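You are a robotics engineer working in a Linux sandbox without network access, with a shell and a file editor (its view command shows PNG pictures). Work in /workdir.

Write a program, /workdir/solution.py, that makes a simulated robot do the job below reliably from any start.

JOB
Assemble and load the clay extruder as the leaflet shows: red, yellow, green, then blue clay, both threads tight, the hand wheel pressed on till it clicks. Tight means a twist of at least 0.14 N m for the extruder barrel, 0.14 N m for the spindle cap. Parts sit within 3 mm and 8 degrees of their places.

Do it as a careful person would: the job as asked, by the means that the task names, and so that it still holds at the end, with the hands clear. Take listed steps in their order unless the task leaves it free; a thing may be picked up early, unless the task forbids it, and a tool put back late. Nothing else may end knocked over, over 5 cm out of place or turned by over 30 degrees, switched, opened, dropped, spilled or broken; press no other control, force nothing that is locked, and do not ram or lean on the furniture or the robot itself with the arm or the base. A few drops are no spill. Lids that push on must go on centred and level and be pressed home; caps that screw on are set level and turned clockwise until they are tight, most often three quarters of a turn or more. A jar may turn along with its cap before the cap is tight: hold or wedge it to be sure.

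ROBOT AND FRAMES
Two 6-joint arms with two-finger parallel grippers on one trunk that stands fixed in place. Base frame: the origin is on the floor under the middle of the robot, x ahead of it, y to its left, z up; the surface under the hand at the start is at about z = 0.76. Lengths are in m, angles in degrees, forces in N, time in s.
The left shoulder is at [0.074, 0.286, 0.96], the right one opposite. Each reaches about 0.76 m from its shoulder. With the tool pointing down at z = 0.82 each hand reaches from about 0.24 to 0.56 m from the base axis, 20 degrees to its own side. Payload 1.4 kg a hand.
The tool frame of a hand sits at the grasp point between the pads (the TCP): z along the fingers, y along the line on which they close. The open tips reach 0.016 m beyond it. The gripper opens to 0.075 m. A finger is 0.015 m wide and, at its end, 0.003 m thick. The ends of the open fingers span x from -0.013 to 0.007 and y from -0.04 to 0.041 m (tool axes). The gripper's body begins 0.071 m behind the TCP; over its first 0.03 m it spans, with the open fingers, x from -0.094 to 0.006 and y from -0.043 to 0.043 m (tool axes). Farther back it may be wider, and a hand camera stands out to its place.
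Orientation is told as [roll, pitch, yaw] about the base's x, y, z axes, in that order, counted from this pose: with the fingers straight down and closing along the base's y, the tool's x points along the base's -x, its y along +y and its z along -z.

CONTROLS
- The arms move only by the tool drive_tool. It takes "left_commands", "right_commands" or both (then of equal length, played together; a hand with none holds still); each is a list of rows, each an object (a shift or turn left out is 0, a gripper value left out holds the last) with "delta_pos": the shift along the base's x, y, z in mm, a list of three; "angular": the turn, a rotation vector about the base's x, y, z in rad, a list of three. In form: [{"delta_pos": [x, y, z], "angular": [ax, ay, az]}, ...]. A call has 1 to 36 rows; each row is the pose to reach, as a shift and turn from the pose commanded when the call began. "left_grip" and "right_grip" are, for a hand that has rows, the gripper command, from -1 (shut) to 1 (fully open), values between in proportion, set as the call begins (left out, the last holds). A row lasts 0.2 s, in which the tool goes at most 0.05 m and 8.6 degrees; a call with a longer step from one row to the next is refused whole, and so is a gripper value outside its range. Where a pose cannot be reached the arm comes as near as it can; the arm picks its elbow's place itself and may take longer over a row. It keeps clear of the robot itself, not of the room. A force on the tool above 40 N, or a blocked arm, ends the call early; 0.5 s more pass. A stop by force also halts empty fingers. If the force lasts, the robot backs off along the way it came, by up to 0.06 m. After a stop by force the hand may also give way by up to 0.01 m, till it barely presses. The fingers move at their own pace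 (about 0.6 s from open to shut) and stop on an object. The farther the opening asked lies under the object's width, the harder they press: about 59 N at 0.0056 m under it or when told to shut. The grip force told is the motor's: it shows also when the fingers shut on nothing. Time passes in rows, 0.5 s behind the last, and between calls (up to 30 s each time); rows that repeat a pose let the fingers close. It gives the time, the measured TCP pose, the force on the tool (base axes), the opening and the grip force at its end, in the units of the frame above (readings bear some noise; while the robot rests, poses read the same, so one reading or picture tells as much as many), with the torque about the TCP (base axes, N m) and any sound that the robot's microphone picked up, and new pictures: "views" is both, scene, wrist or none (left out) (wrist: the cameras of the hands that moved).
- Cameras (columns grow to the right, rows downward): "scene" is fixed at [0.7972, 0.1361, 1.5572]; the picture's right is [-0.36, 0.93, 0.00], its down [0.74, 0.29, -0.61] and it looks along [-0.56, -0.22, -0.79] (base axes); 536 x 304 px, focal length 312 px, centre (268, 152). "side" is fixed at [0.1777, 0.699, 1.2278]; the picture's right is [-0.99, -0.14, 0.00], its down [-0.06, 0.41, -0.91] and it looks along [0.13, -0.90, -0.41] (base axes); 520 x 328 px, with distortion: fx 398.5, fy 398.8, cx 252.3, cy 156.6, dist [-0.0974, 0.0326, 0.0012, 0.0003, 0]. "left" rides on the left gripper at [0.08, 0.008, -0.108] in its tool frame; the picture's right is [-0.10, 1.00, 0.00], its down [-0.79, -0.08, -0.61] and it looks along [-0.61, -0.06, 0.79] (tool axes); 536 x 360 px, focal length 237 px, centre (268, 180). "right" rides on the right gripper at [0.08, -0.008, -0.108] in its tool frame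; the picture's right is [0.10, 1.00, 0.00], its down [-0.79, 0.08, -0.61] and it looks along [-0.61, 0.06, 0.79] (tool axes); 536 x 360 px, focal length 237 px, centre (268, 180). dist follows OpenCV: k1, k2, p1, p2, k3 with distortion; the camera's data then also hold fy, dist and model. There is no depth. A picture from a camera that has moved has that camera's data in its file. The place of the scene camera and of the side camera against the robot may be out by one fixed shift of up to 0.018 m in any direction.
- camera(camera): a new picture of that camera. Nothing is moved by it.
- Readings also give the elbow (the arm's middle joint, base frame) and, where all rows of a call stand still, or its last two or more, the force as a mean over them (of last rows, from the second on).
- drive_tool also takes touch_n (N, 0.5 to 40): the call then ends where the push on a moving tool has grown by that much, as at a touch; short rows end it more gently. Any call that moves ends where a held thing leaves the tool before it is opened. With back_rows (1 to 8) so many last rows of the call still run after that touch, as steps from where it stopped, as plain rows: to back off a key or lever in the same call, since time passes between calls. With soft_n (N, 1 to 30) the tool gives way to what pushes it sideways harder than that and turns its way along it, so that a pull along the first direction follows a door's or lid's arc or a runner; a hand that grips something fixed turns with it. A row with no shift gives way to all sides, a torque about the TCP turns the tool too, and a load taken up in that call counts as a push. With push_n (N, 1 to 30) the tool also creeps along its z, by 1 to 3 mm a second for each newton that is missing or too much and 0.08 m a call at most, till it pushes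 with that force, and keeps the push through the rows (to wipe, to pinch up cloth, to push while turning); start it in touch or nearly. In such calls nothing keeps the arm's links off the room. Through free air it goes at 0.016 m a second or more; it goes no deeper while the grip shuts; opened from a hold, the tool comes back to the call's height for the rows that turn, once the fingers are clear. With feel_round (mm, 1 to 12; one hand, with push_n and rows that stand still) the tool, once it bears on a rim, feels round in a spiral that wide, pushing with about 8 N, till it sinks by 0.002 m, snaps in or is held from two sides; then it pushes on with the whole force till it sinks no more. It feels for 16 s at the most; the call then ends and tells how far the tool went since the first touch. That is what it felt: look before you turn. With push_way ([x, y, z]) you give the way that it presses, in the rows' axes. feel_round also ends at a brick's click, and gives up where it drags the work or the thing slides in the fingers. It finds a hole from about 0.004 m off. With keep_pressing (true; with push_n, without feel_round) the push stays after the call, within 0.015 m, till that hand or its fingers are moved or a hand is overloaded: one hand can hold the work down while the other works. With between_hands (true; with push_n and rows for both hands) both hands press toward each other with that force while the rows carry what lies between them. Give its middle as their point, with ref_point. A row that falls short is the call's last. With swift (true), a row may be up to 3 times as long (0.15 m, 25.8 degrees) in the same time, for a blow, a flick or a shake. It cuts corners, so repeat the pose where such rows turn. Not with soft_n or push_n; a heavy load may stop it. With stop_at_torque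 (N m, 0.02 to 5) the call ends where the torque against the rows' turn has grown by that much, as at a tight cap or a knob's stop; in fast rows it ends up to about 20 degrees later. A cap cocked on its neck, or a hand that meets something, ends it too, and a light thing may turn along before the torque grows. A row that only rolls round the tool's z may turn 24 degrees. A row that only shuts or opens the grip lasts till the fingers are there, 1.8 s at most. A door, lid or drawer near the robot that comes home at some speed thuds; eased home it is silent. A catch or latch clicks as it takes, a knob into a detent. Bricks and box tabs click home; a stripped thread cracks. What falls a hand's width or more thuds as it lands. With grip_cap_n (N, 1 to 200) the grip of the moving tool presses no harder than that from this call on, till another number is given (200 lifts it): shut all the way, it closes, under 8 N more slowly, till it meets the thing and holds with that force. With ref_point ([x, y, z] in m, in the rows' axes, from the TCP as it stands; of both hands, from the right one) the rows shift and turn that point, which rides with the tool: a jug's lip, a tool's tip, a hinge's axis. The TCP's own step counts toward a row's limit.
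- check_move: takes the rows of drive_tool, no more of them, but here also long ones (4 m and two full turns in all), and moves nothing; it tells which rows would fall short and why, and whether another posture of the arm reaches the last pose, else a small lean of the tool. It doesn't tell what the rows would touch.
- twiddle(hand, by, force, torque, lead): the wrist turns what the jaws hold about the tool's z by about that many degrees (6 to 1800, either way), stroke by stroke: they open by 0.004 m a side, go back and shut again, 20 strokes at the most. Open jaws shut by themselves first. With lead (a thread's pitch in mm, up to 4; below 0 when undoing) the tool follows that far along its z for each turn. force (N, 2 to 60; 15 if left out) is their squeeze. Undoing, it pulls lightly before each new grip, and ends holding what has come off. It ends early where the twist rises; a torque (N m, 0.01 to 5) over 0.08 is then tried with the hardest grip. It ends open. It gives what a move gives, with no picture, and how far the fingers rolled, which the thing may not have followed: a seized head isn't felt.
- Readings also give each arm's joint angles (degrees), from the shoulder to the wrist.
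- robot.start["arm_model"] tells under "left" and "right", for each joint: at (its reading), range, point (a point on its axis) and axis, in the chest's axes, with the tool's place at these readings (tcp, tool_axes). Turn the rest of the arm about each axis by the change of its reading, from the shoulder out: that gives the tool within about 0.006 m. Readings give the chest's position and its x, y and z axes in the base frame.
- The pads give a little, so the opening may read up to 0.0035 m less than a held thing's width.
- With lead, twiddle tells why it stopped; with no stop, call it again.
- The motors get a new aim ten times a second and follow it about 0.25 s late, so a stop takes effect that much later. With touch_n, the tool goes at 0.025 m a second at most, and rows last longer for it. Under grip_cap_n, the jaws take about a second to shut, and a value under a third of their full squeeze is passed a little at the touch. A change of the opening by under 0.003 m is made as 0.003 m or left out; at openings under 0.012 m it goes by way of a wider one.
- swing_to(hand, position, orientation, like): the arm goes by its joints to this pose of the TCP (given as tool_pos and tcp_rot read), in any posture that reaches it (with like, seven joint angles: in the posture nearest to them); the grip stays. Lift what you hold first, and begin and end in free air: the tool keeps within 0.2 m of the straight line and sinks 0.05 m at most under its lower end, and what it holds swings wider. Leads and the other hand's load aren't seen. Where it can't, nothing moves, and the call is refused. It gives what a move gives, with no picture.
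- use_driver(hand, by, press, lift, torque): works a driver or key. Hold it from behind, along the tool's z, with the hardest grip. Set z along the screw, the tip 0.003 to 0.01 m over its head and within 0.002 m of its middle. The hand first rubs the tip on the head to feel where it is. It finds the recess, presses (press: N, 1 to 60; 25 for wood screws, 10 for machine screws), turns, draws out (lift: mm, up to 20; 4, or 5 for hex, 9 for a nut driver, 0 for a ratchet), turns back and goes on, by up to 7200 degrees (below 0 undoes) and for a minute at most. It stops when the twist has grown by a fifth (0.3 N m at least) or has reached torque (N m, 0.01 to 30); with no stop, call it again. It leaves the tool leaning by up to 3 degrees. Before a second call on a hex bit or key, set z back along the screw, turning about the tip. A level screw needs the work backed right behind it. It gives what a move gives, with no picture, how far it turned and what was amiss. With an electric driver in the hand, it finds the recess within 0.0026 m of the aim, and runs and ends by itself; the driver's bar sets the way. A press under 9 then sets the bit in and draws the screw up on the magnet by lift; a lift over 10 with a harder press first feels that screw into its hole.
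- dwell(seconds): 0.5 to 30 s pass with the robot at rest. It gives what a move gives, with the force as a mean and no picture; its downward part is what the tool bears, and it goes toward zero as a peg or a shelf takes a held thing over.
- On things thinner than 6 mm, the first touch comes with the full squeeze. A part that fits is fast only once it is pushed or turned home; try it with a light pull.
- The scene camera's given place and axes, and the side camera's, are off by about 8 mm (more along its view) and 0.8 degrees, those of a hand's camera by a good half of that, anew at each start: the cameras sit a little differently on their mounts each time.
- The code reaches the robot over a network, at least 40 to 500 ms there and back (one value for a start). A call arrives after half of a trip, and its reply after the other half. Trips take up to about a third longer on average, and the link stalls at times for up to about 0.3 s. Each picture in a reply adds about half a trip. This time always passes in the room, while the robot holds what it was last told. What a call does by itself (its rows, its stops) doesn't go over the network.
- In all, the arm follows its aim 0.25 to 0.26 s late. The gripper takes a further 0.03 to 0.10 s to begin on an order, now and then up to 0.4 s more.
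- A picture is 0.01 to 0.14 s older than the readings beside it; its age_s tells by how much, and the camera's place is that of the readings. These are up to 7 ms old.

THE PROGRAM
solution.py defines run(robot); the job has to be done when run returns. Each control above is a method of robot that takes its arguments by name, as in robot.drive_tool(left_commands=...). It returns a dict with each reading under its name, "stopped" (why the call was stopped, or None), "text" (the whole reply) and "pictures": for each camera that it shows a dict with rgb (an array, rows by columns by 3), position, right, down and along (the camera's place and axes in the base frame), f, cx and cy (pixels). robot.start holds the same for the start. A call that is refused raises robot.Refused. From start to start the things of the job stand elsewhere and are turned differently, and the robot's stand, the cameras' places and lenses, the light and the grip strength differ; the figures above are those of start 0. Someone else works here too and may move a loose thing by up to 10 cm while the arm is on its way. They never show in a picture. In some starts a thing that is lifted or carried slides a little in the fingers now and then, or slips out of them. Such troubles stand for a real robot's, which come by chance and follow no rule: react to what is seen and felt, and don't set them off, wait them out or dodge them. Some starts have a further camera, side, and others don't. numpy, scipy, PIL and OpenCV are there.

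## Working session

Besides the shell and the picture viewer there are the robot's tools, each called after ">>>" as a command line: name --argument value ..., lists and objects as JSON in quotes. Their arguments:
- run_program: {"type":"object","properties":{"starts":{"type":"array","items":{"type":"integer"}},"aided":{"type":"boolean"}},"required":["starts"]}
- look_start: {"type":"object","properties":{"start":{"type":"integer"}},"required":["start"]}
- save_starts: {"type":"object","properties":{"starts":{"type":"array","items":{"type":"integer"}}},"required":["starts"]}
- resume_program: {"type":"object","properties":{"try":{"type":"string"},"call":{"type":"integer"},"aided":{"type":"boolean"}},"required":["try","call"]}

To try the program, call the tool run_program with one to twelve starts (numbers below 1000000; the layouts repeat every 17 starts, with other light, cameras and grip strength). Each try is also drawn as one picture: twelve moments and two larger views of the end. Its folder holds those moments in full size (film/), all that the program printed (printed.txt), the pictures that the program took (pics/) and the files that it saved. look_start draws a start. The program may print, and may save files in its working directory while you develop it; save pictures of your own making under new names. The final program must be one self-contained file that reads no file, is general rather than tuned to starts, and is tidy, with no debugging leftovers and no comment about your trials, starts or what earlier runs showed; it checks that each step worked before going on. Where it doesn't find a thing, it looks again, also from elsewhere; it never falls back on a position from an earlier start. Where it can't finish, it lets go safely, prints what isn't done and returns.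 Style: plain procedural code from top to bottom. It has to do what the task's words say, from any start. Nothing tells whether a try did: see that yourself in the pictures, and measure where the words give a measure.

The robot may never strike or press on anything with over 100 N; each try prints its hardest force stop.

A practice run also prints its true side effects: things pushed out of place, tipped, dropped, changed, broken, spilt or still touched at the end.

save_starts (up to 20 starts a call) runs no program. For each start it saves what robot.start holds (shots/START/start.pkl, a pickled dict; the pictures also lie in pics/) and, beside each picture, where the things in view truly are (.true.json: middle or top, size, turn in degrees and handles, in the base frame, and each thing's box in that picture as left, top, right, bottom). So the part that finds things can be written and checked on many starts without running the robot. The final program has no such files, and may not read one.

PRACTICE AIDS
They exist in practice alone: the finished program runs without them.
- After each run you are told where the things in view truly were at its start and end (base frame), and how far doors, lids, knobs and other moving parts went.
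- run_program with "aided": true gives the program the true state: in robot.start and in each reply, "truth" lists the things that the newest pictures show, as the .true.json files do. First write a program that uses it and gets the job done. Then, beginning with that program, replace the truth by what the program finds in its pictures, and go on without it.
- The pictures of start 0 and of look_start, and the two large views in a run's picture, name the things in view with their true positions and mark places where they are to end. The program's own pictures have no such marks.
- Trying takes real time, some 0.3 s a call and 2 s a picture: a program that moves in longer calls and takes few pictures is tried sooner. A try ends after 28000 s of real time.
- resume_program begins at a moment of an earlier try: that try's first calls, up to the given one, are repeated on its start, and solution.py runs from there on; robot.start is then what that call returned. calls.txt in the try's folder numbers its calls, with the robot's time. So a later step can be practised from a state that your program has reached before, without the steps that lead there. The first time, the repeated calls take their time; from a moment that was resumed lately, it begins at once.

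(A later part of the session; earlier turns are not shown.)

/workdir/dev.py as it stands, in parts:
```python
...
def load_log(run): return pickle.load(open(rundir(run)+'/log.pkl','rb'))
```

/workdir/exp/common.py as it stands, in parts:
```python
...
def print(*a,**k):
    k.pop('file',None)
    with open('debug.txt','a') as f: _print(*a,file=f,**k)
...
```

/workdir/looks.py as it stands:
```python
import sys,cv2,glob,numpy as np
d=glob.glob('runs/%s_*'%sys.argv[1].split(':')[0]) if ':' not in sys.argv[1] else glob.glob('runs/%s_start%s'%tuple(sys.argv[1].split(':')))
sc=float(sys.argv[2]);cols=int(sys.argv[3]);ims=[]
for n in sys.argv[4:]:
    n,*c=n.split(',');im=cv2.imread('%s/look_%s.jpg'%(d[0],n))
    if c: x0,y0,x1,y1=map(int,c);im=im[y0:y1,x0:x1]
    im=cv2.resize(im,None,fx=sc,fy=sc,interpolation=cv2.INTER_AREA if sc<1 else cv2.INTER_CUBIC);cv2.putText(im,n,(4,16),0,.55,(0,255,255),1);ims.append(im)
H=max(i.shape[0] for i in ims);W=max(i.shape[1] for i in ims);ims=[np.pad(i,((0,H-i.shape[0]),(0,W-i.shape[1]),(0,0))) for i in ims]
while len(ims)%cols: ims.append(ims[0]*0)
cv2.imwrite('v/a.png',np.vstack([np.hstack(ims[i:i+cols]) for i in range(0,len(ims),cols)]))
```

```bash
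cd /workdir && cat src/e_t_find.py; grep -v "TEXT" runs/036_start13/debug.txt | awk '/mount barrel/{f=1} f' | grep -v "^  look" | cut -c1-200 | head -70
```

```text
# ---------------------------------------------------------------- finding the parts

HUES = {"red": (358, 16, 0.4), "yellow": (55, 11, 0.5), "green": (138, 17, 0.35), "blue": (223, 13, 0.35),
        "cap": (176, 14, 0.33), "die": (47, 13, 0.52)}
SOUGHT_FIRST = ("red", "green", "blue", "cap", "wheel", "barrel", "yellow", "die", "piston")


def floor_under(job, points):
    """The height of the bench, the board or the stand at these places."""
    on_board, on_stand = (abs(apply(inverse(world_pose(thing)), points)) for thing in (job.board, job.stand))
    inside = [(local[..., 0] < x) & (local[..., 1] < y)
              for local, x, y in ((on_stand, 0.0245, 0.0456), (on_stand, 0.05, 0.06), (on_board, 0.148, 0.298))]
    return np.select(inside, [BOARD_TOP + BRIDGE_TOP, BOARD_TOP + 0.0115, BOARD_TOP], TABLE_TOP)


def dropped(job, shape, places, yaws, tilts):
    """Hearts and axes of a shape let down over these places till it touches, its axis tilted toward the heading yaw."""
    c, s = np.cos(yaws), np.sin(yaws)
    axes = np.c_[c * np.sin(tilts), s * np.sin(tilts), np.cos(tilts)]
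    aside = np.c_[-s, c, 0 * c]
    rings = np.array([(r * np.cos(a), r * np.sin(a), z - shape.heart) for r, z in shape.rims for a in np.arange(8) * np.pi / 4])
    points = rings @ np.stack([np.cross(aside, axes), aside, axes], 1) + level(places)[:, None]
    return level(places) + EZ * (floor_under(job, points) - points[..., 2]).max(1)[:, None], axes


def settled(job, shape, places, yaws, tilts):
    """The tilts to which the shape would topple from these."""
    def height(tilts):
        hearts, axes = dropped(job, shape, places, yaws, tilts)
        return hearts[:, 2] - axes[:, 2] * shape.heart / 2

    lowest = height(tilts)
    for step in np.array([14, 8, 4, 2, 1]) * DEG:
        for way in (step, -step):
            heights = height(tilts + way)
            tilts, lowest = tilts + way * (heights < lowest), np.minimum(heights, lowest)
    return tilts


def keep_view(job, view):
    """Ready a fitted view for seeking parts: its place over the board, how far it sees, and where it shows the bench."""
    rows, columns = np.indices(view.free.shape)
    pixels, eye = np.stack([columns, rows], -1), view.camera[:3, 3]
    loose = [part for part in job.parts if part.state == "loose"]
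    ends = eye + ray(view, pixels[::4, ::4].reshape(-1, 2))
    view.depth = sight_share(job, eye, ends, loose, 3 * MM).reshape(rows[::4, ::4].shape) * view.free[::4, ::4]
    view.bench = view.free & (apply(inverse(job.board.pose), on_level(view, pixels, TABLE_TOP))[..., 0] < 0.2)
    view.on_board = inverse(job.board.pose) @ view.camera
    return view


def colour_maps(view, part):
    """How much each pixel looks like the part, and like the hole or seal in it or else like the bench round it."""
    hue, saturation, value = cv2.split(cv2.cvtColor(cv2.GaussianBlur(view.rgb, (0, 0), 0.6), cv2.COLOR_RGB2HSV))
    contrast = value / np.median(value[view.bench])
    if part.name in HUES:
        middle, spread, least = HUES[part.name]
        colour = np.exp(-(wrapped((hue - middle) * DEG) / (spread * DEG)) ** 4) * np.clip((saturation - least) / 0.15 + 0.5, 0, 1)
        colour *= np.clip((contrast - 0.7) / 0.4, 0, 1) if part.name == "yellow" else 1
    else:
        contrast = (0.9 - contrast) / 0.2 if part.name == "wheel" else (contrast - 1.05) / 0.25
        colour = np.clip((0.4 - saturation) / 0.15, 0, 1) * np.clip(contrast, 0, 1)
    if part.name in ("die", "piston"):
        closed = cv2.morphologyEx(value, cv2.MORPH_CLOSE, np.ones((13, 13) if part.name == "die" else (7, 7)))
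        return colour * view.bench, np.clip((closed - value) / (closed + 5) / 0.4, 0, 1)
    return colour * view.bench, 1 - colour


def spread_over(rows, count):
    return rows[np.linspace(0, len(rows) - 1, count).round().astype(int)]


def look_table(part):
    """For each elevation of an eye on the part's +x side, about its heart: 48 of its edges, 24 points that have its
    colour and 8 that are dark."""
    table, shape = [], part.shape
    for elevation in np.arange(-90, 91, 6) * DEG:
        eye = 0.25 * np.array([np.cos(elevation) + 1e-3, 0, np.sin(elevation)])
        rows = [spread_over(shape_edges(part, np.eye(4), eye), 48)]
        for rings, count in ((shape.paint, 24), (shape.dark, 8)):
            points = np.vstack([ring_edge(*ring) for ring in rings * MM])
            points = points[free_share(shape.solids, eye, points[:, :3], -0.6 * MM) == 1]
            rows.append(spread_over(points, count) if len(points) else np.tile([0, 0.05, 0, 0, 0, 0], (count, 1)))
        table.append(np.vstack(rows) - np.r_[EZ * shape.heart, 0, 0, 0])
    return np.array(table, np.float32)


def sampled(image, blur, pixels):
    return cv2.remap(cv2.GaussianBlur(image, (0, 0), 0.6 * blur), pixels, None, cv2.INTER_LINEAR)


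def likeness(view, camera, table, blur, hearts, axes):
    """How well the outlines and colours of a part at each of these poses match the view; its well lit top counts most."""
    sight = unit(camera[:3, 3] - hearts)
    rise = (sight * axes).sum(1)
    front = unit(sight - rise[:, None] * axes)
    to_room = np.stack([front, np.cross(axes, front), axes], 1).astype(np.float32)
    to_camera = to_room @ np.float32(camera[:3, :3])
    rows = table[np.round(np.arcsin(rise.clip(-1, 1)) / (6 * DEG)).astype(int) + 15]
    points = rows[..., :3] @ to_camera + apply(inverse(camera), hearts)[:, None].astype(np.float32)
    flat, tangents = points[..., :2] / points[..., 2:], rows[:, :48, 3:] @ to_camera
    normals = (tangents[..., :2] - flat[:, :48] * tangents[..., 2:])[..., ::-1] * np.float32([1, -1])
    pixels = (flat * view.f + view.centre).astype(np.float32)
    outline = edge_merit(softened(view.edges, blur), pixels[:, :48], normals) / 48 * (blur + 0.8)
    lit = np.clip(0.3 + (rows[:, 48:72, :3] @ to_room[..., 2:])[..., 0] / 0.009, 0.05, 1)
    colour = np.average(sampled(view.colours, blur, pixels[:, 48:72]), 1, lit)
    return (outline + 0.05) * (0.15 + colour) * (0.3 + 0.7 * sampled(view.shades, blur, pixels[:, 72:]).mean(1))


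def pose_merits(job, views, part, hearts, axes=None, table=None, blur=1.0):
    """How well the views bear out the part at each pose or, without axes, its colour at each place."""
    total, weights = np.zeros(len(hearts)), np.full(len(hearts), 0.3)
    for view in views:
        camera = job.board.pose @ view.on_board
        pixels, distance = project(view, hearts, camera), norm(hearts - camera[:3, 3])
        seen = np.flatnonzero(in_frame(view, pixels, 8))
        columns, rows = pixels[seen].round().astype(int).T
        unbarred = view.depth[rows // 4, columns // 4] > distance[seen] - 0.01
        seen = seen[unbarred]
        weight = np.minimum(0.25 / distance[seen], 1.5) ** 2
        weights[seen] += weight
        if axes is None:
            spots = cv2.GaussianBlur(view.colours, (0, 0), 3) - cv2.GaussianBlur(view.colours, (0, 0), 12 if part.plug else 24)
            total[seen] += weight * np.maximum(spots[rows, columns][unbarred], 0)
        elif len(seen):
            total[seen] += weight * likeness(view, camera, table, blur, hearts[seen], axes[seen])
    return total / weights


def vacant(job, part, hearts):
    """Which of these places are not taken by the boss or by another part."""
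    free = norm(level(hearts - place_of(job.stand))) > 0.022
    for thing in present(job, [part, job.stand]):
        gaps = norm(hearts[:, None] - apply(world_pose(thing), thing.shape.balls[:, :3])) - thing.shape.balls[:, 3]
        free &= gaps.min(1) > 4 * MM
    return free


def ready(views, part):
    """Work out the views' edges and colours for this part, and give its look table."""
    for view in views:
        view.edges = edge_maps(view, CHANNELS.get(part.name, (1, 1, 1))) * view.bench
        view.colours, view.shades = colour_maps(view, part)
    return look_table(part)


def seek(job, views, part, places):
    """The resting pose round these places that the views bear out best, and its merit."""
    table, random, shape = ready(views, part), job.random, part.shape
    hearts = level(places) + EZ * (floor_under(job, places) + shape.rims[:, 0].max() * (1.8 if part.screws else 1.1))[:, None]
    chances = pose_merits(job, views, part, hearts) ** 3 * vacant(job, part, hearts) + 1e-9
    count = 20000 if part.screws else 8000
    places = places[random.choice(len(places), count, p=chances / chances.sum())] + random.normal(size=(count, 3)) * 2 * MM
    yaws = random.uniform(0, 2 * np.pi, count)
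    tilts = np.where(random.random(count) < (0.9 if part.screws else 0.3), part.rest_tilt, random.choice(7, count) * 30 * DEG)
    for stage, blur in enumerate((2.5, 2, 1.5, 1.2, 1, 0.8, 0.8)):
        tilts = settled(job, shape, places, yaws, tilts) if stage else tilts
        hearts, axes = dropped(job, shape, places, yaws, tilts)
        merits = pose_merits(job, views, part, hearts, axes, table, blur) * vacant(job, part, hearts)
        order = np.argsort(-merits)[:3000]
        cells = np.c_[hearts / 0.012, axes * 1.5][order] / 0.75 ** stage
        best = order[np.sort(np.unique(cells.round(), axis=0, return_index=True)[1])][:int(100 * 0.65 ** stage)]
        kin = best[np.arange(1500) % len(best)]
        steps = random.normal(size=(1500, 5)) * 0.7 ** stage * (np.arange(1500) >= len(best))[:, None]
        places, yaws, tilts = hearts[kin] + steps[:, :3] * 3 * MM, yaws[kin] + steps[:, 3] * 4 * MM / shape.half, tilts[kin] + steps[:, 4] * 0.1
    return along_axis(hearts[best[0]] - axes[best[0]] * shape.heart, axes[best[0]]), merits[best[0]]


def come_close(job, place, views):
    """Bring the nearer hand's camera close to the place, to see it from another side than in these views."""
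    arm = min(job.arms, key=lambda one: norm(one.base - place) + 0.1 * norm(place_of(one) - place))
    sights = [unit(view.camera[:3, 3] - place) for view in views]

    def merit(eyes):
        rays = unit(eyes - place)
        apart = np.min([angle_between(rays, sight) for sight in sights] + [np.ones(len(eyes))], 0)
        return 1.5 * apart - 5 * norm(eyes - place) - 1.5 * abs(rays[:, 2] - 0.8)

    go_and_face(job, arm, np.vstack([place, ring_of_points(place, 0.025)]), 0.13, 0.24, merit, job.parts)
    return arm


def lay(job, part, matrix):
    """Take note of the pose in which the part was found."""
    tilt = 1 if abs(matrix[2, 2]) > 0.999 else 2.5 if part.screws else 5
    put(job, part, "loose", job.board, matrix, np.array([2, 2, 0.8]) * MM, tilt * DEG)


def loose_parts(job):
    return [part for part in (getattr(job, name) for name in SOUGHT_FIRST) if part.state in ("loose", "lost")]


def find_parts(job):
    """Survey the bench and seek all loose parts on it."""
    job.views = survey(job)
    for part in loose_parts(job):
        part.state = "lost"
    for part in loose_parts(job):
        matrix, merit = seek(job, job.views, part, floor_points(job, 0.004))
        note("survey", part.name, merit, matrix[:3, 3] / MM, angle_between(matrix[:3, 2], EZ) / DEG)
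        if merit > 0.6 * part.least_merit:
            lay(job, part, matrix)


def locate(job, part):
    """Make sure by close looks how the part and its neighbours lie. Where it is not there, seek it farther off."""
    places = floor_points(job, 0.004)
    for attempt in range(9):
        if part.state == "lost" and attempt % 3 == 0:
            find_parts(job)
        if part.state == "lost":
            lay(job, part, seek(job, job.views, part, places)[0])
        heart, views = apply(world_pose(part), EZ * part.shape.heart), []
        middle = (heart + place_of(part)) / 2
        for _ in range(2):
            views.append(keep_view(job, look(job, come_close(job, middle, views))))
        job.views += views
        for other in loose_parts(job):
            distances = norm(level(places - apply(world_pose(other), EZ * other.shape.heart)))
            if other.state == "loose" and norm(place_of(other) - middle) < 0.11:
                matrix, merit = seek(job, views, other, np.vstack([places[distances < 0.015]] * 5 + [places[distances < 0.13]]))
                note("close", other.name, merit, (matrix[:3, 3] - place_of(other)) / MM, angle_between(matrix[:3, 2], EZ) / DEG)
                if merit > other.least_merit:
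                    lay(job, other, matrix)
                elif other is part:
                    part.state = "lost"
        if part.state == "loose" and norm(place_of(part) - middle) < 0.05:
            return
    raise Trouble("the %s is nowhere to be seen" % part.name)
== checkpoint 59 mount barrel loose t=114
close barrel 0.23 [-1.15  0.12  0.1 ] 96.92
close piston 0.3 [-0.64 -0.13  0.08] 179.5
grip barrel left 65 1.76 0.59
pick barrel 0 [ 0.17 -0.31 -0.86]
closed barrel 26.7 33.3 6
align barrel 30.87 [ 2.86 -1.51 -0.  ] 1.54
align barrel 12.34 [ 0.41  0.24 -0.  ] 0.9
set barrel 7.32 8.0
set barrel 7.32 8.0
set barrel 7.32 8.0
set in barrel 7.31 [-0.26  0.27  7.31]
turning left 40 51
!! TROUBLE 87 t=163 barrel no clear way for the left arm ['screw_on', 'reach_round', 'travel', 'go_by']
barrel: no clear way for the left arm
barrel: no clear way for the left arm
barrel: the left arm did not get where it was sent
barrel: the left arm did not get where it was sent
barrel: the left arm did not get where it was sent
barrel: the left arm did not get where it was sent
depth barrel -1.0 0.02 14.0 0.0
== checkpoint 119 mount barrel lost t=285
survey red 0.61 [ 319.13 -145.1   777.9 ] 0.0
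survey green 0.62 [ 369.07 -117.    777.92] 179.87
survey blue 0.58 [261.5   39.73 777.92] 179.86
survey cap 0.3 [ 253.78 -209.63  782.82] 106.52
survey wheel 0.39 [ 320.46 -271.14  782.07] 0.33
survey barrel 0.08 [522.93 503.35 778.71] 94.61
survey yellow 0.56 [ 481.86 -267.55  777.91] 0.04
survey piston 0.29 [411.36 261.45 776.06] 179.64
close barrel 0.05 [ 2.01 -6.93 -0.09] 94.97
close barrel 0.07 [-106.8   110.7     9.48] 86.95
close barrel 0.1 [ 45.34 145.19 -39.29] 99.99
close yellow 0.53 [-0.67  0.22  0.03] 0.2
survey red 0.63 [ 319.28 -145.41  777.98] 179.53
survey green 0.63 [ 369.01 -117.12  777.94] 179.75
survey blue 0.62 [261.57  39.55 777.97] 179.56
survey cap 0.35 [ 254.11 -209.62  783.06] 105.7
survey wheel 0.2 [ 321.04 -271.17  782.09] 0.39
survey barrel 0.09 [517.09 491.59 778.65] 94.99
survey yellow 0.4 [ 481.2  -267.74  777.95] 0.3
survey piston 0.31 [411.17 261.4  776.01] 0.06
close barrel 0.09 [ 9.09 -7.69  0.35] 94.23
close barrel 0.09 [-0.12  0.32  0.27] 94.38
close barrel 0.06 [-2.96 14.35  0.36] 94.33
survey red 0.63 [ 319.21 -145.28  777.95] 0.34
survey green 0.64 [ 369.23 -116.12  777.91] 179.95
survey blue 0.62 [261.4   40.26 777.97] 179.58
survey cap 0.32 [ 253.68 -208.71  783.05] 105.72
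survey wheel 0.27 [ 321.01 -270.49  782.11] 0.49
survey barrel 0.07 [510.17 464.52 778.72] 94.6
survey yellow 0.56 [ 482.1  -266.59  777.96] 0.39
survey piston 0.29 [411.24 261.85 776.07] 179.58
close barrel 0.1 [ 9.95 36.23 -0.3 ] 94.93
close barrel 0.07 [-3.14 -8.15  0.54] 94.07
close barrel 0.08 [-0.46 -9.86  0.04] 98.68
!! TROUBLE 219 t=570 barrel the barrel is nowhere to be seen ['fetch', 'locate']
barrel: the barrel is nowhere to be seen
depth barrel -2.5 0.03 14.0 0.0
== checkpoint 225 mount barrel lost t=584
survey red 0.58 [ 319.19 -143.92  777.98] 0.48
survey green 0.65 [ 369.16 -115.89  777.91] 179.92
survey blue 0.57 [261.19  40.9  777.96] 0.39
survey cap 0.34 [ 253.61 -208.66  782.81] 106.5
survey wheel 0.25 [ 321.87 -270.36  782.07] 0.31
survey barrel 0.06 [316.99 320.19 782.56] 92.83
survey yellow 0.51 [ 481.92 -265.61  777.94] 0.24
survey piston 0.28 [410.15 262.84 776.07] 0.42
close barrel 0.08 [55.46 92.06 -3.92] 94.98
close piston 0.28 [-0.25 -0.58 -0.  ] 179.6
```

```bash
cd /workdir && python looks.py 036:10 0.55 3 124 128 183 185 191 195
```

```text
(no output)
```

View /workdir/v/a.png

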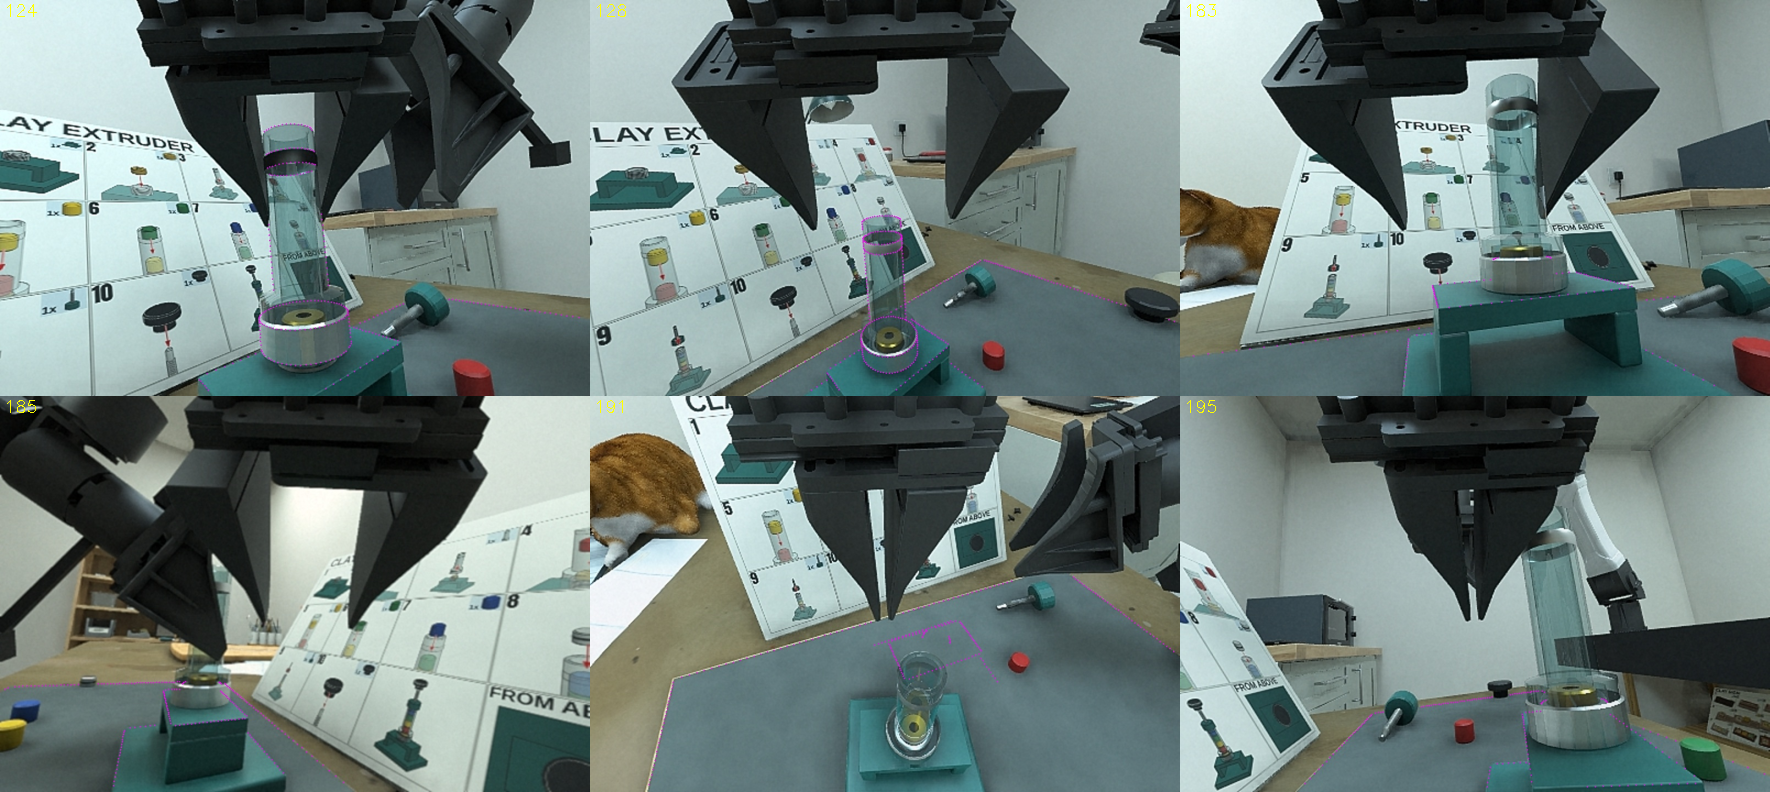

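```bash
cd /workdir && cat > t41.py <<'E'
from dev import *
L=load_log(sys.argv[1]);a,b=int(sys.argv[2]),int(sys.argv[3])
for e in L:
    if a<=e['n']<=b:
        r=e['r'];k=e['args'];h='left' if ('left_commands' in k or k.get('hand')=='left' or k.get('camera')=='left') else 'right'
        rows=k.get(h+'_commands',[])
        print(e['n'],e['call'][:5],h[0],len(rows),np.round(rows[-1]['delta_pos']) if rows else (k.get('position') or ''),'g',k.get(h+'_grip',''),'t',r.get('time_s'),r.get(h+'_tool_pos'),r.get(h+'_joint angles'),r.get(h+'_force'),r.get(h+'_gripper_width'),(r.get('stopped') or '')[:50],r.get('heard',''))
E
python t41.py 036:13 78 116; python t41.py 036:10 186 190
```

```text
78 drive l 2 [ 2. -1.  3.] g  t 152.7 [0.4163, 0.0097, 0.9147] [39.1, 10.8, 0.0, 135.2, -32.8, 90.7, 3.5] [-0.4, -0.1, -1.4] 0.0267  
79 drive l 2 [ 0. -0.  1.] g  t 153.7 [0.4162, 0.0095, 0.9148] [39.1, 10.8, 0.0, 135.2, -32.8, 90.7, 3.5] [-0.2, -0.5, -1.7] 0.0267  
80 camer r 0  g  t None None None None None  
81 camer l 0  g  t None None None None None  
82 drive l 8 [ -2.   1. -21.] g  t 157.3 [0.415, 0.0104, 0.895] [39.2, 13.5, 0.0, 135.2, -33.2, 90.8, 3.4] [-2.6, 0.8, 0.2] 0.0267  
83 drive l 1 [ 1. -1.  1.] g  t 158.1 [0.4149, 0.0102, 0.8951] [39.2, 13.5, 0.0, 135.3, -33.3, 90.8, 3.4] [-0.8, 0.4, 0.6] 0.0267  
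84 camer r 0  g  t None None None None None  
85 camer l 0  g  t None None None None None  
86 drive l 2 [-0. -1.  0.] g 1.0 t 160.0 [0.4148, 0.0101, 0.8951] [39.2, 13.5, 0.0, 135.2, -33.3, 90.8, 3.5] [0.1, -0.2, -0.7] 0.0745  
87 drive r 11 [ -56. -212.   94.] g  t 162.9 [0.3139, -0.3232, 0.9938] [-5.1, -3.3, 0.0, 103.8, 69.5, 90.0, -0.5] [1.7, 0.5, -0.3] 0.0439  
88 drive l 23 [-101.   36.   55.] g -0.8933333333333333 t 171.0 [0.3279, 0.0459, 0.9191] [39.5, 32.6, 0.0, 76.7, 73.1, 90.4, 37.9] [-4.4, 4.2, -17.4] 0.0265  
89 drive l 2 [ 14.  -2. -26.] g 0.24 t 172.0 [0.3258, 0.0438, 0.9322] [39.5, 31.8, 0.0, 75.0, 75.2, 89.6, 38.0] [2.0, -2.9, 1.9] 0.0464  
90 swing l 0 [0.32645612630181, 0.040032466470487894, 0.9427993359209139] g  t 173.1 [0.3251, 0.0437, 0.9327] [39.6, 31.8, 0.0, 75.0, 75.3, 89.5, 38.0] [-2.3, 1.8, -3.0] 0.0464  
91 drive l 9 [  5. -40.  27.] g -0.8933333333333333 t 175.5 [0.3181, 0.0109, 0.9375] [47.1, 31.5, 0.0, 73.2, 70.4, 90.9, 13.9] [1.7, -0.4, -10.8] 0.0265  
92 camer l 0  g  t None None None None None  
93 drive r 8 [ 48. 127. -62.] g -0.8933333333333333 t 186.1 [0.3604, -0.1948, 0.932] [15.8, 28.8, 0.0, 81.6, 79.3, 89.4, 23.6] [-0.3, -0.3, -1.5] 0.0038  
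94 camer r 0  g  t None None None None None  
95 drive l 8 [-25.  -4. -18.] g -0.8933333333333333 t 199.4 [0.3067, -0.0091, 0.9369] [51.6, 33.9, 0.0, 69.6, 71.7, 89.2, -4.7] [1.0, -0.1, -7.2] 0.0262  
96 camer l 0  g  t None None None None None  
97 drive r 9 [ 21. -28.  42.] g -0.8933333333333333 t 211.1 [0.382, -0.2226, 0.9747] [14.8, 10.0, 0.0, 94.1, 62.4, 92.4, -0.5] [-0.6, 0.0, -0.1] 0.0038  
98 camer r 0  g  t None None None None None  
99 drive l 18 [ 22.  18. -55.] g  t 221.5 [0.3368, 0.0025, 0.9202] [39.2, 1.6, 0.0, 148.6, -39.8, 68.6, -7.4] [3.0, -2.9, 3.0] 0.0262  
100 drive l 2 [ 11. -11.  30.] g 0.2320000000000002 t 222.4 [0.3372, 0.0055, 0.917] [39.0, 1.5, 0.0, 148.5, -38.6, 68.9, -7.4] [0.4, 0.3, -3.3] 0.0462  
101 swing l 0 [0.33996859030883647, 0.005266913150967584, 0.9229602053715011] g  t 223.5 [0.3376, 0.0059, 0.9171] [38.9, 1.5, 0.0, 148.5, -38.6, 68.9, -7.4] [-0.9, -0.6, -2.4] 0.0462  
102 drive l 21 [-38.  70.  26.] g -0.8933333333333333 t 228.3 [0.3026, 0.0765, 0.9519] [30.0, 17.6, 0.0, 93.3, 72.7, 79.1, 71.6] [1.2, -0.5, 1.8] 0.0046  
103 camer l 0  g  t None None None None None  
104 drive l 15 [  50. -139.  -66.] g  t 237.2 [0.365, -0.0319, 0.8934] [63.8, 24.7, 0.0, 114.1, 0.8, 149.4, 43.6] [-1.7, 5.4, 4.6] 0.004  
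105 swing l 0 [0.36090320681453325, -0.039293423933990525, 0.8924312107155904] g  t 238.4 [0.3658, -0.029, 0.8943] [63.8, 24.7, 0.0, 114.0, 1.3, 150.1, 43.7] [-1.3, 2.1, 1.5] 0.0042  
106 drive l 14 [-13. 115.  42.] g -0.8933333333333333 t 241.9 [0.3468, 0.0751, 0.9358] [35.5, 33.1, 0.0, 72.4, 76.9, 88.8, 17.2] [-0.8, 0.3, -0.5] 0.0046  
107 camer l 0  g  t None None None None None  
108 drive l 14 [  17. -154.  -65.] g  t 245.7 [0.3909, -0.0571, 0.9028] [60.2, 27.2, 0.0, 105.1, 5.6, 140.9, 43.6] [0.0, 8.3, 7.9] 0.004  
109 swing l 0 [0.3819113842626251, -0.06448504484876727, 0.8938865443934318] g  t 246.8 [0.3911, -0.0496, 0.9031] [60.2, 27.1, 0.0, 105.0, 7.1, 142.5, 43.6] [-0.8, 3.3, 5.1] 0.0042  
110 drive l 21 [-60.  44.  45.] g -0.8933333333333333 t 251.6 [0.3485, -0.0312, 0.9418] [55.2, 39.4, 0.0, 60.6, 75.1, 93.6, -58.3] [1.9, 0.9, -1.7] 0.0042  
111 camer l 0  g  t None None None None None  
112 drive r 10 [-171.    5.   15.] g -0.8933333333333333 t 263.9 [0.2097, -0.2211, 0.9923] [37.2, -36.7, 0.0, 127.7, 65.5, 105.9, 25.1] [-0.2, -0.8, -0.4] 0.0038  
113 camer r 0  g  t None None None None None  
114 drive l 9 [-11.  75.  -9.] g -0.8933333333333333 t 277.4 [0.3153, 0.0522, 0.9248] [47.8, 21.7, 0.0, 90.4, 66.9, 83.8, -68.1] [-0.3, -0.1, -0.6] 0.0046  
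115 camer l 0  g  t None None None None None  
116 drive l 11 [-10. -62. -58.] g  t 280.6 [0.3038, -0.0066, 0.8712] [34.7, 23.7, 0.0, 110.9, 32.1, 34.7, -71.2] [0.7, 0.3, 0.9] 0.0046  
186 drive l 5 [ -3. -12.   2.] g  t 380.9 [0.4755, 0.0308, 0.8822] [39.8, 23.5, 0.0, 121.1, -23.3, 115.9, 19.9] [-0.7, 0.4, 0.7] 0.0745  
187 drive l 15 [-58.  24.  67.] g -0.8933333333333333 t 385.1 [0.4202, 0.0561, 0.9017] [34.0, 45.4, 0.0, 58.6, 71.6, 91.0, 5.0] [-5.8, 3.0, -17.8] 0.0262  
188 drive l 2 [  3.  -1. -31.] g 0.2320000000000002 t 386.2 [0.4213, 0.0562, 0.9128] [33.9, 44.5, 0.0, 57.5, 72.7, 91.1, 5.0] [3.8, -3.6, 0.8] 0.046  thud
189 swing l 0 [0.4232353708543651, 0.05928277150536607, 0.9270167553702426] g  t 387.6 [0.4212, 0.0563, 0.9134] [33.9, 44.4, 0.0, 57.4, 72.8, 91.1, 5.0] [3.0, -1.8, -1.1] 0.046  thud
190 drive l 6 [ 3. 18. 35.] g -0.8933333333333333 t 389.5 [0.4265, 0.0793, 0.9629] [30.6, 39.2, 0.0, 54.8, 77.9, 93.0, 16.6] [4.2, -1.2, 1.8] 0.0042  
```

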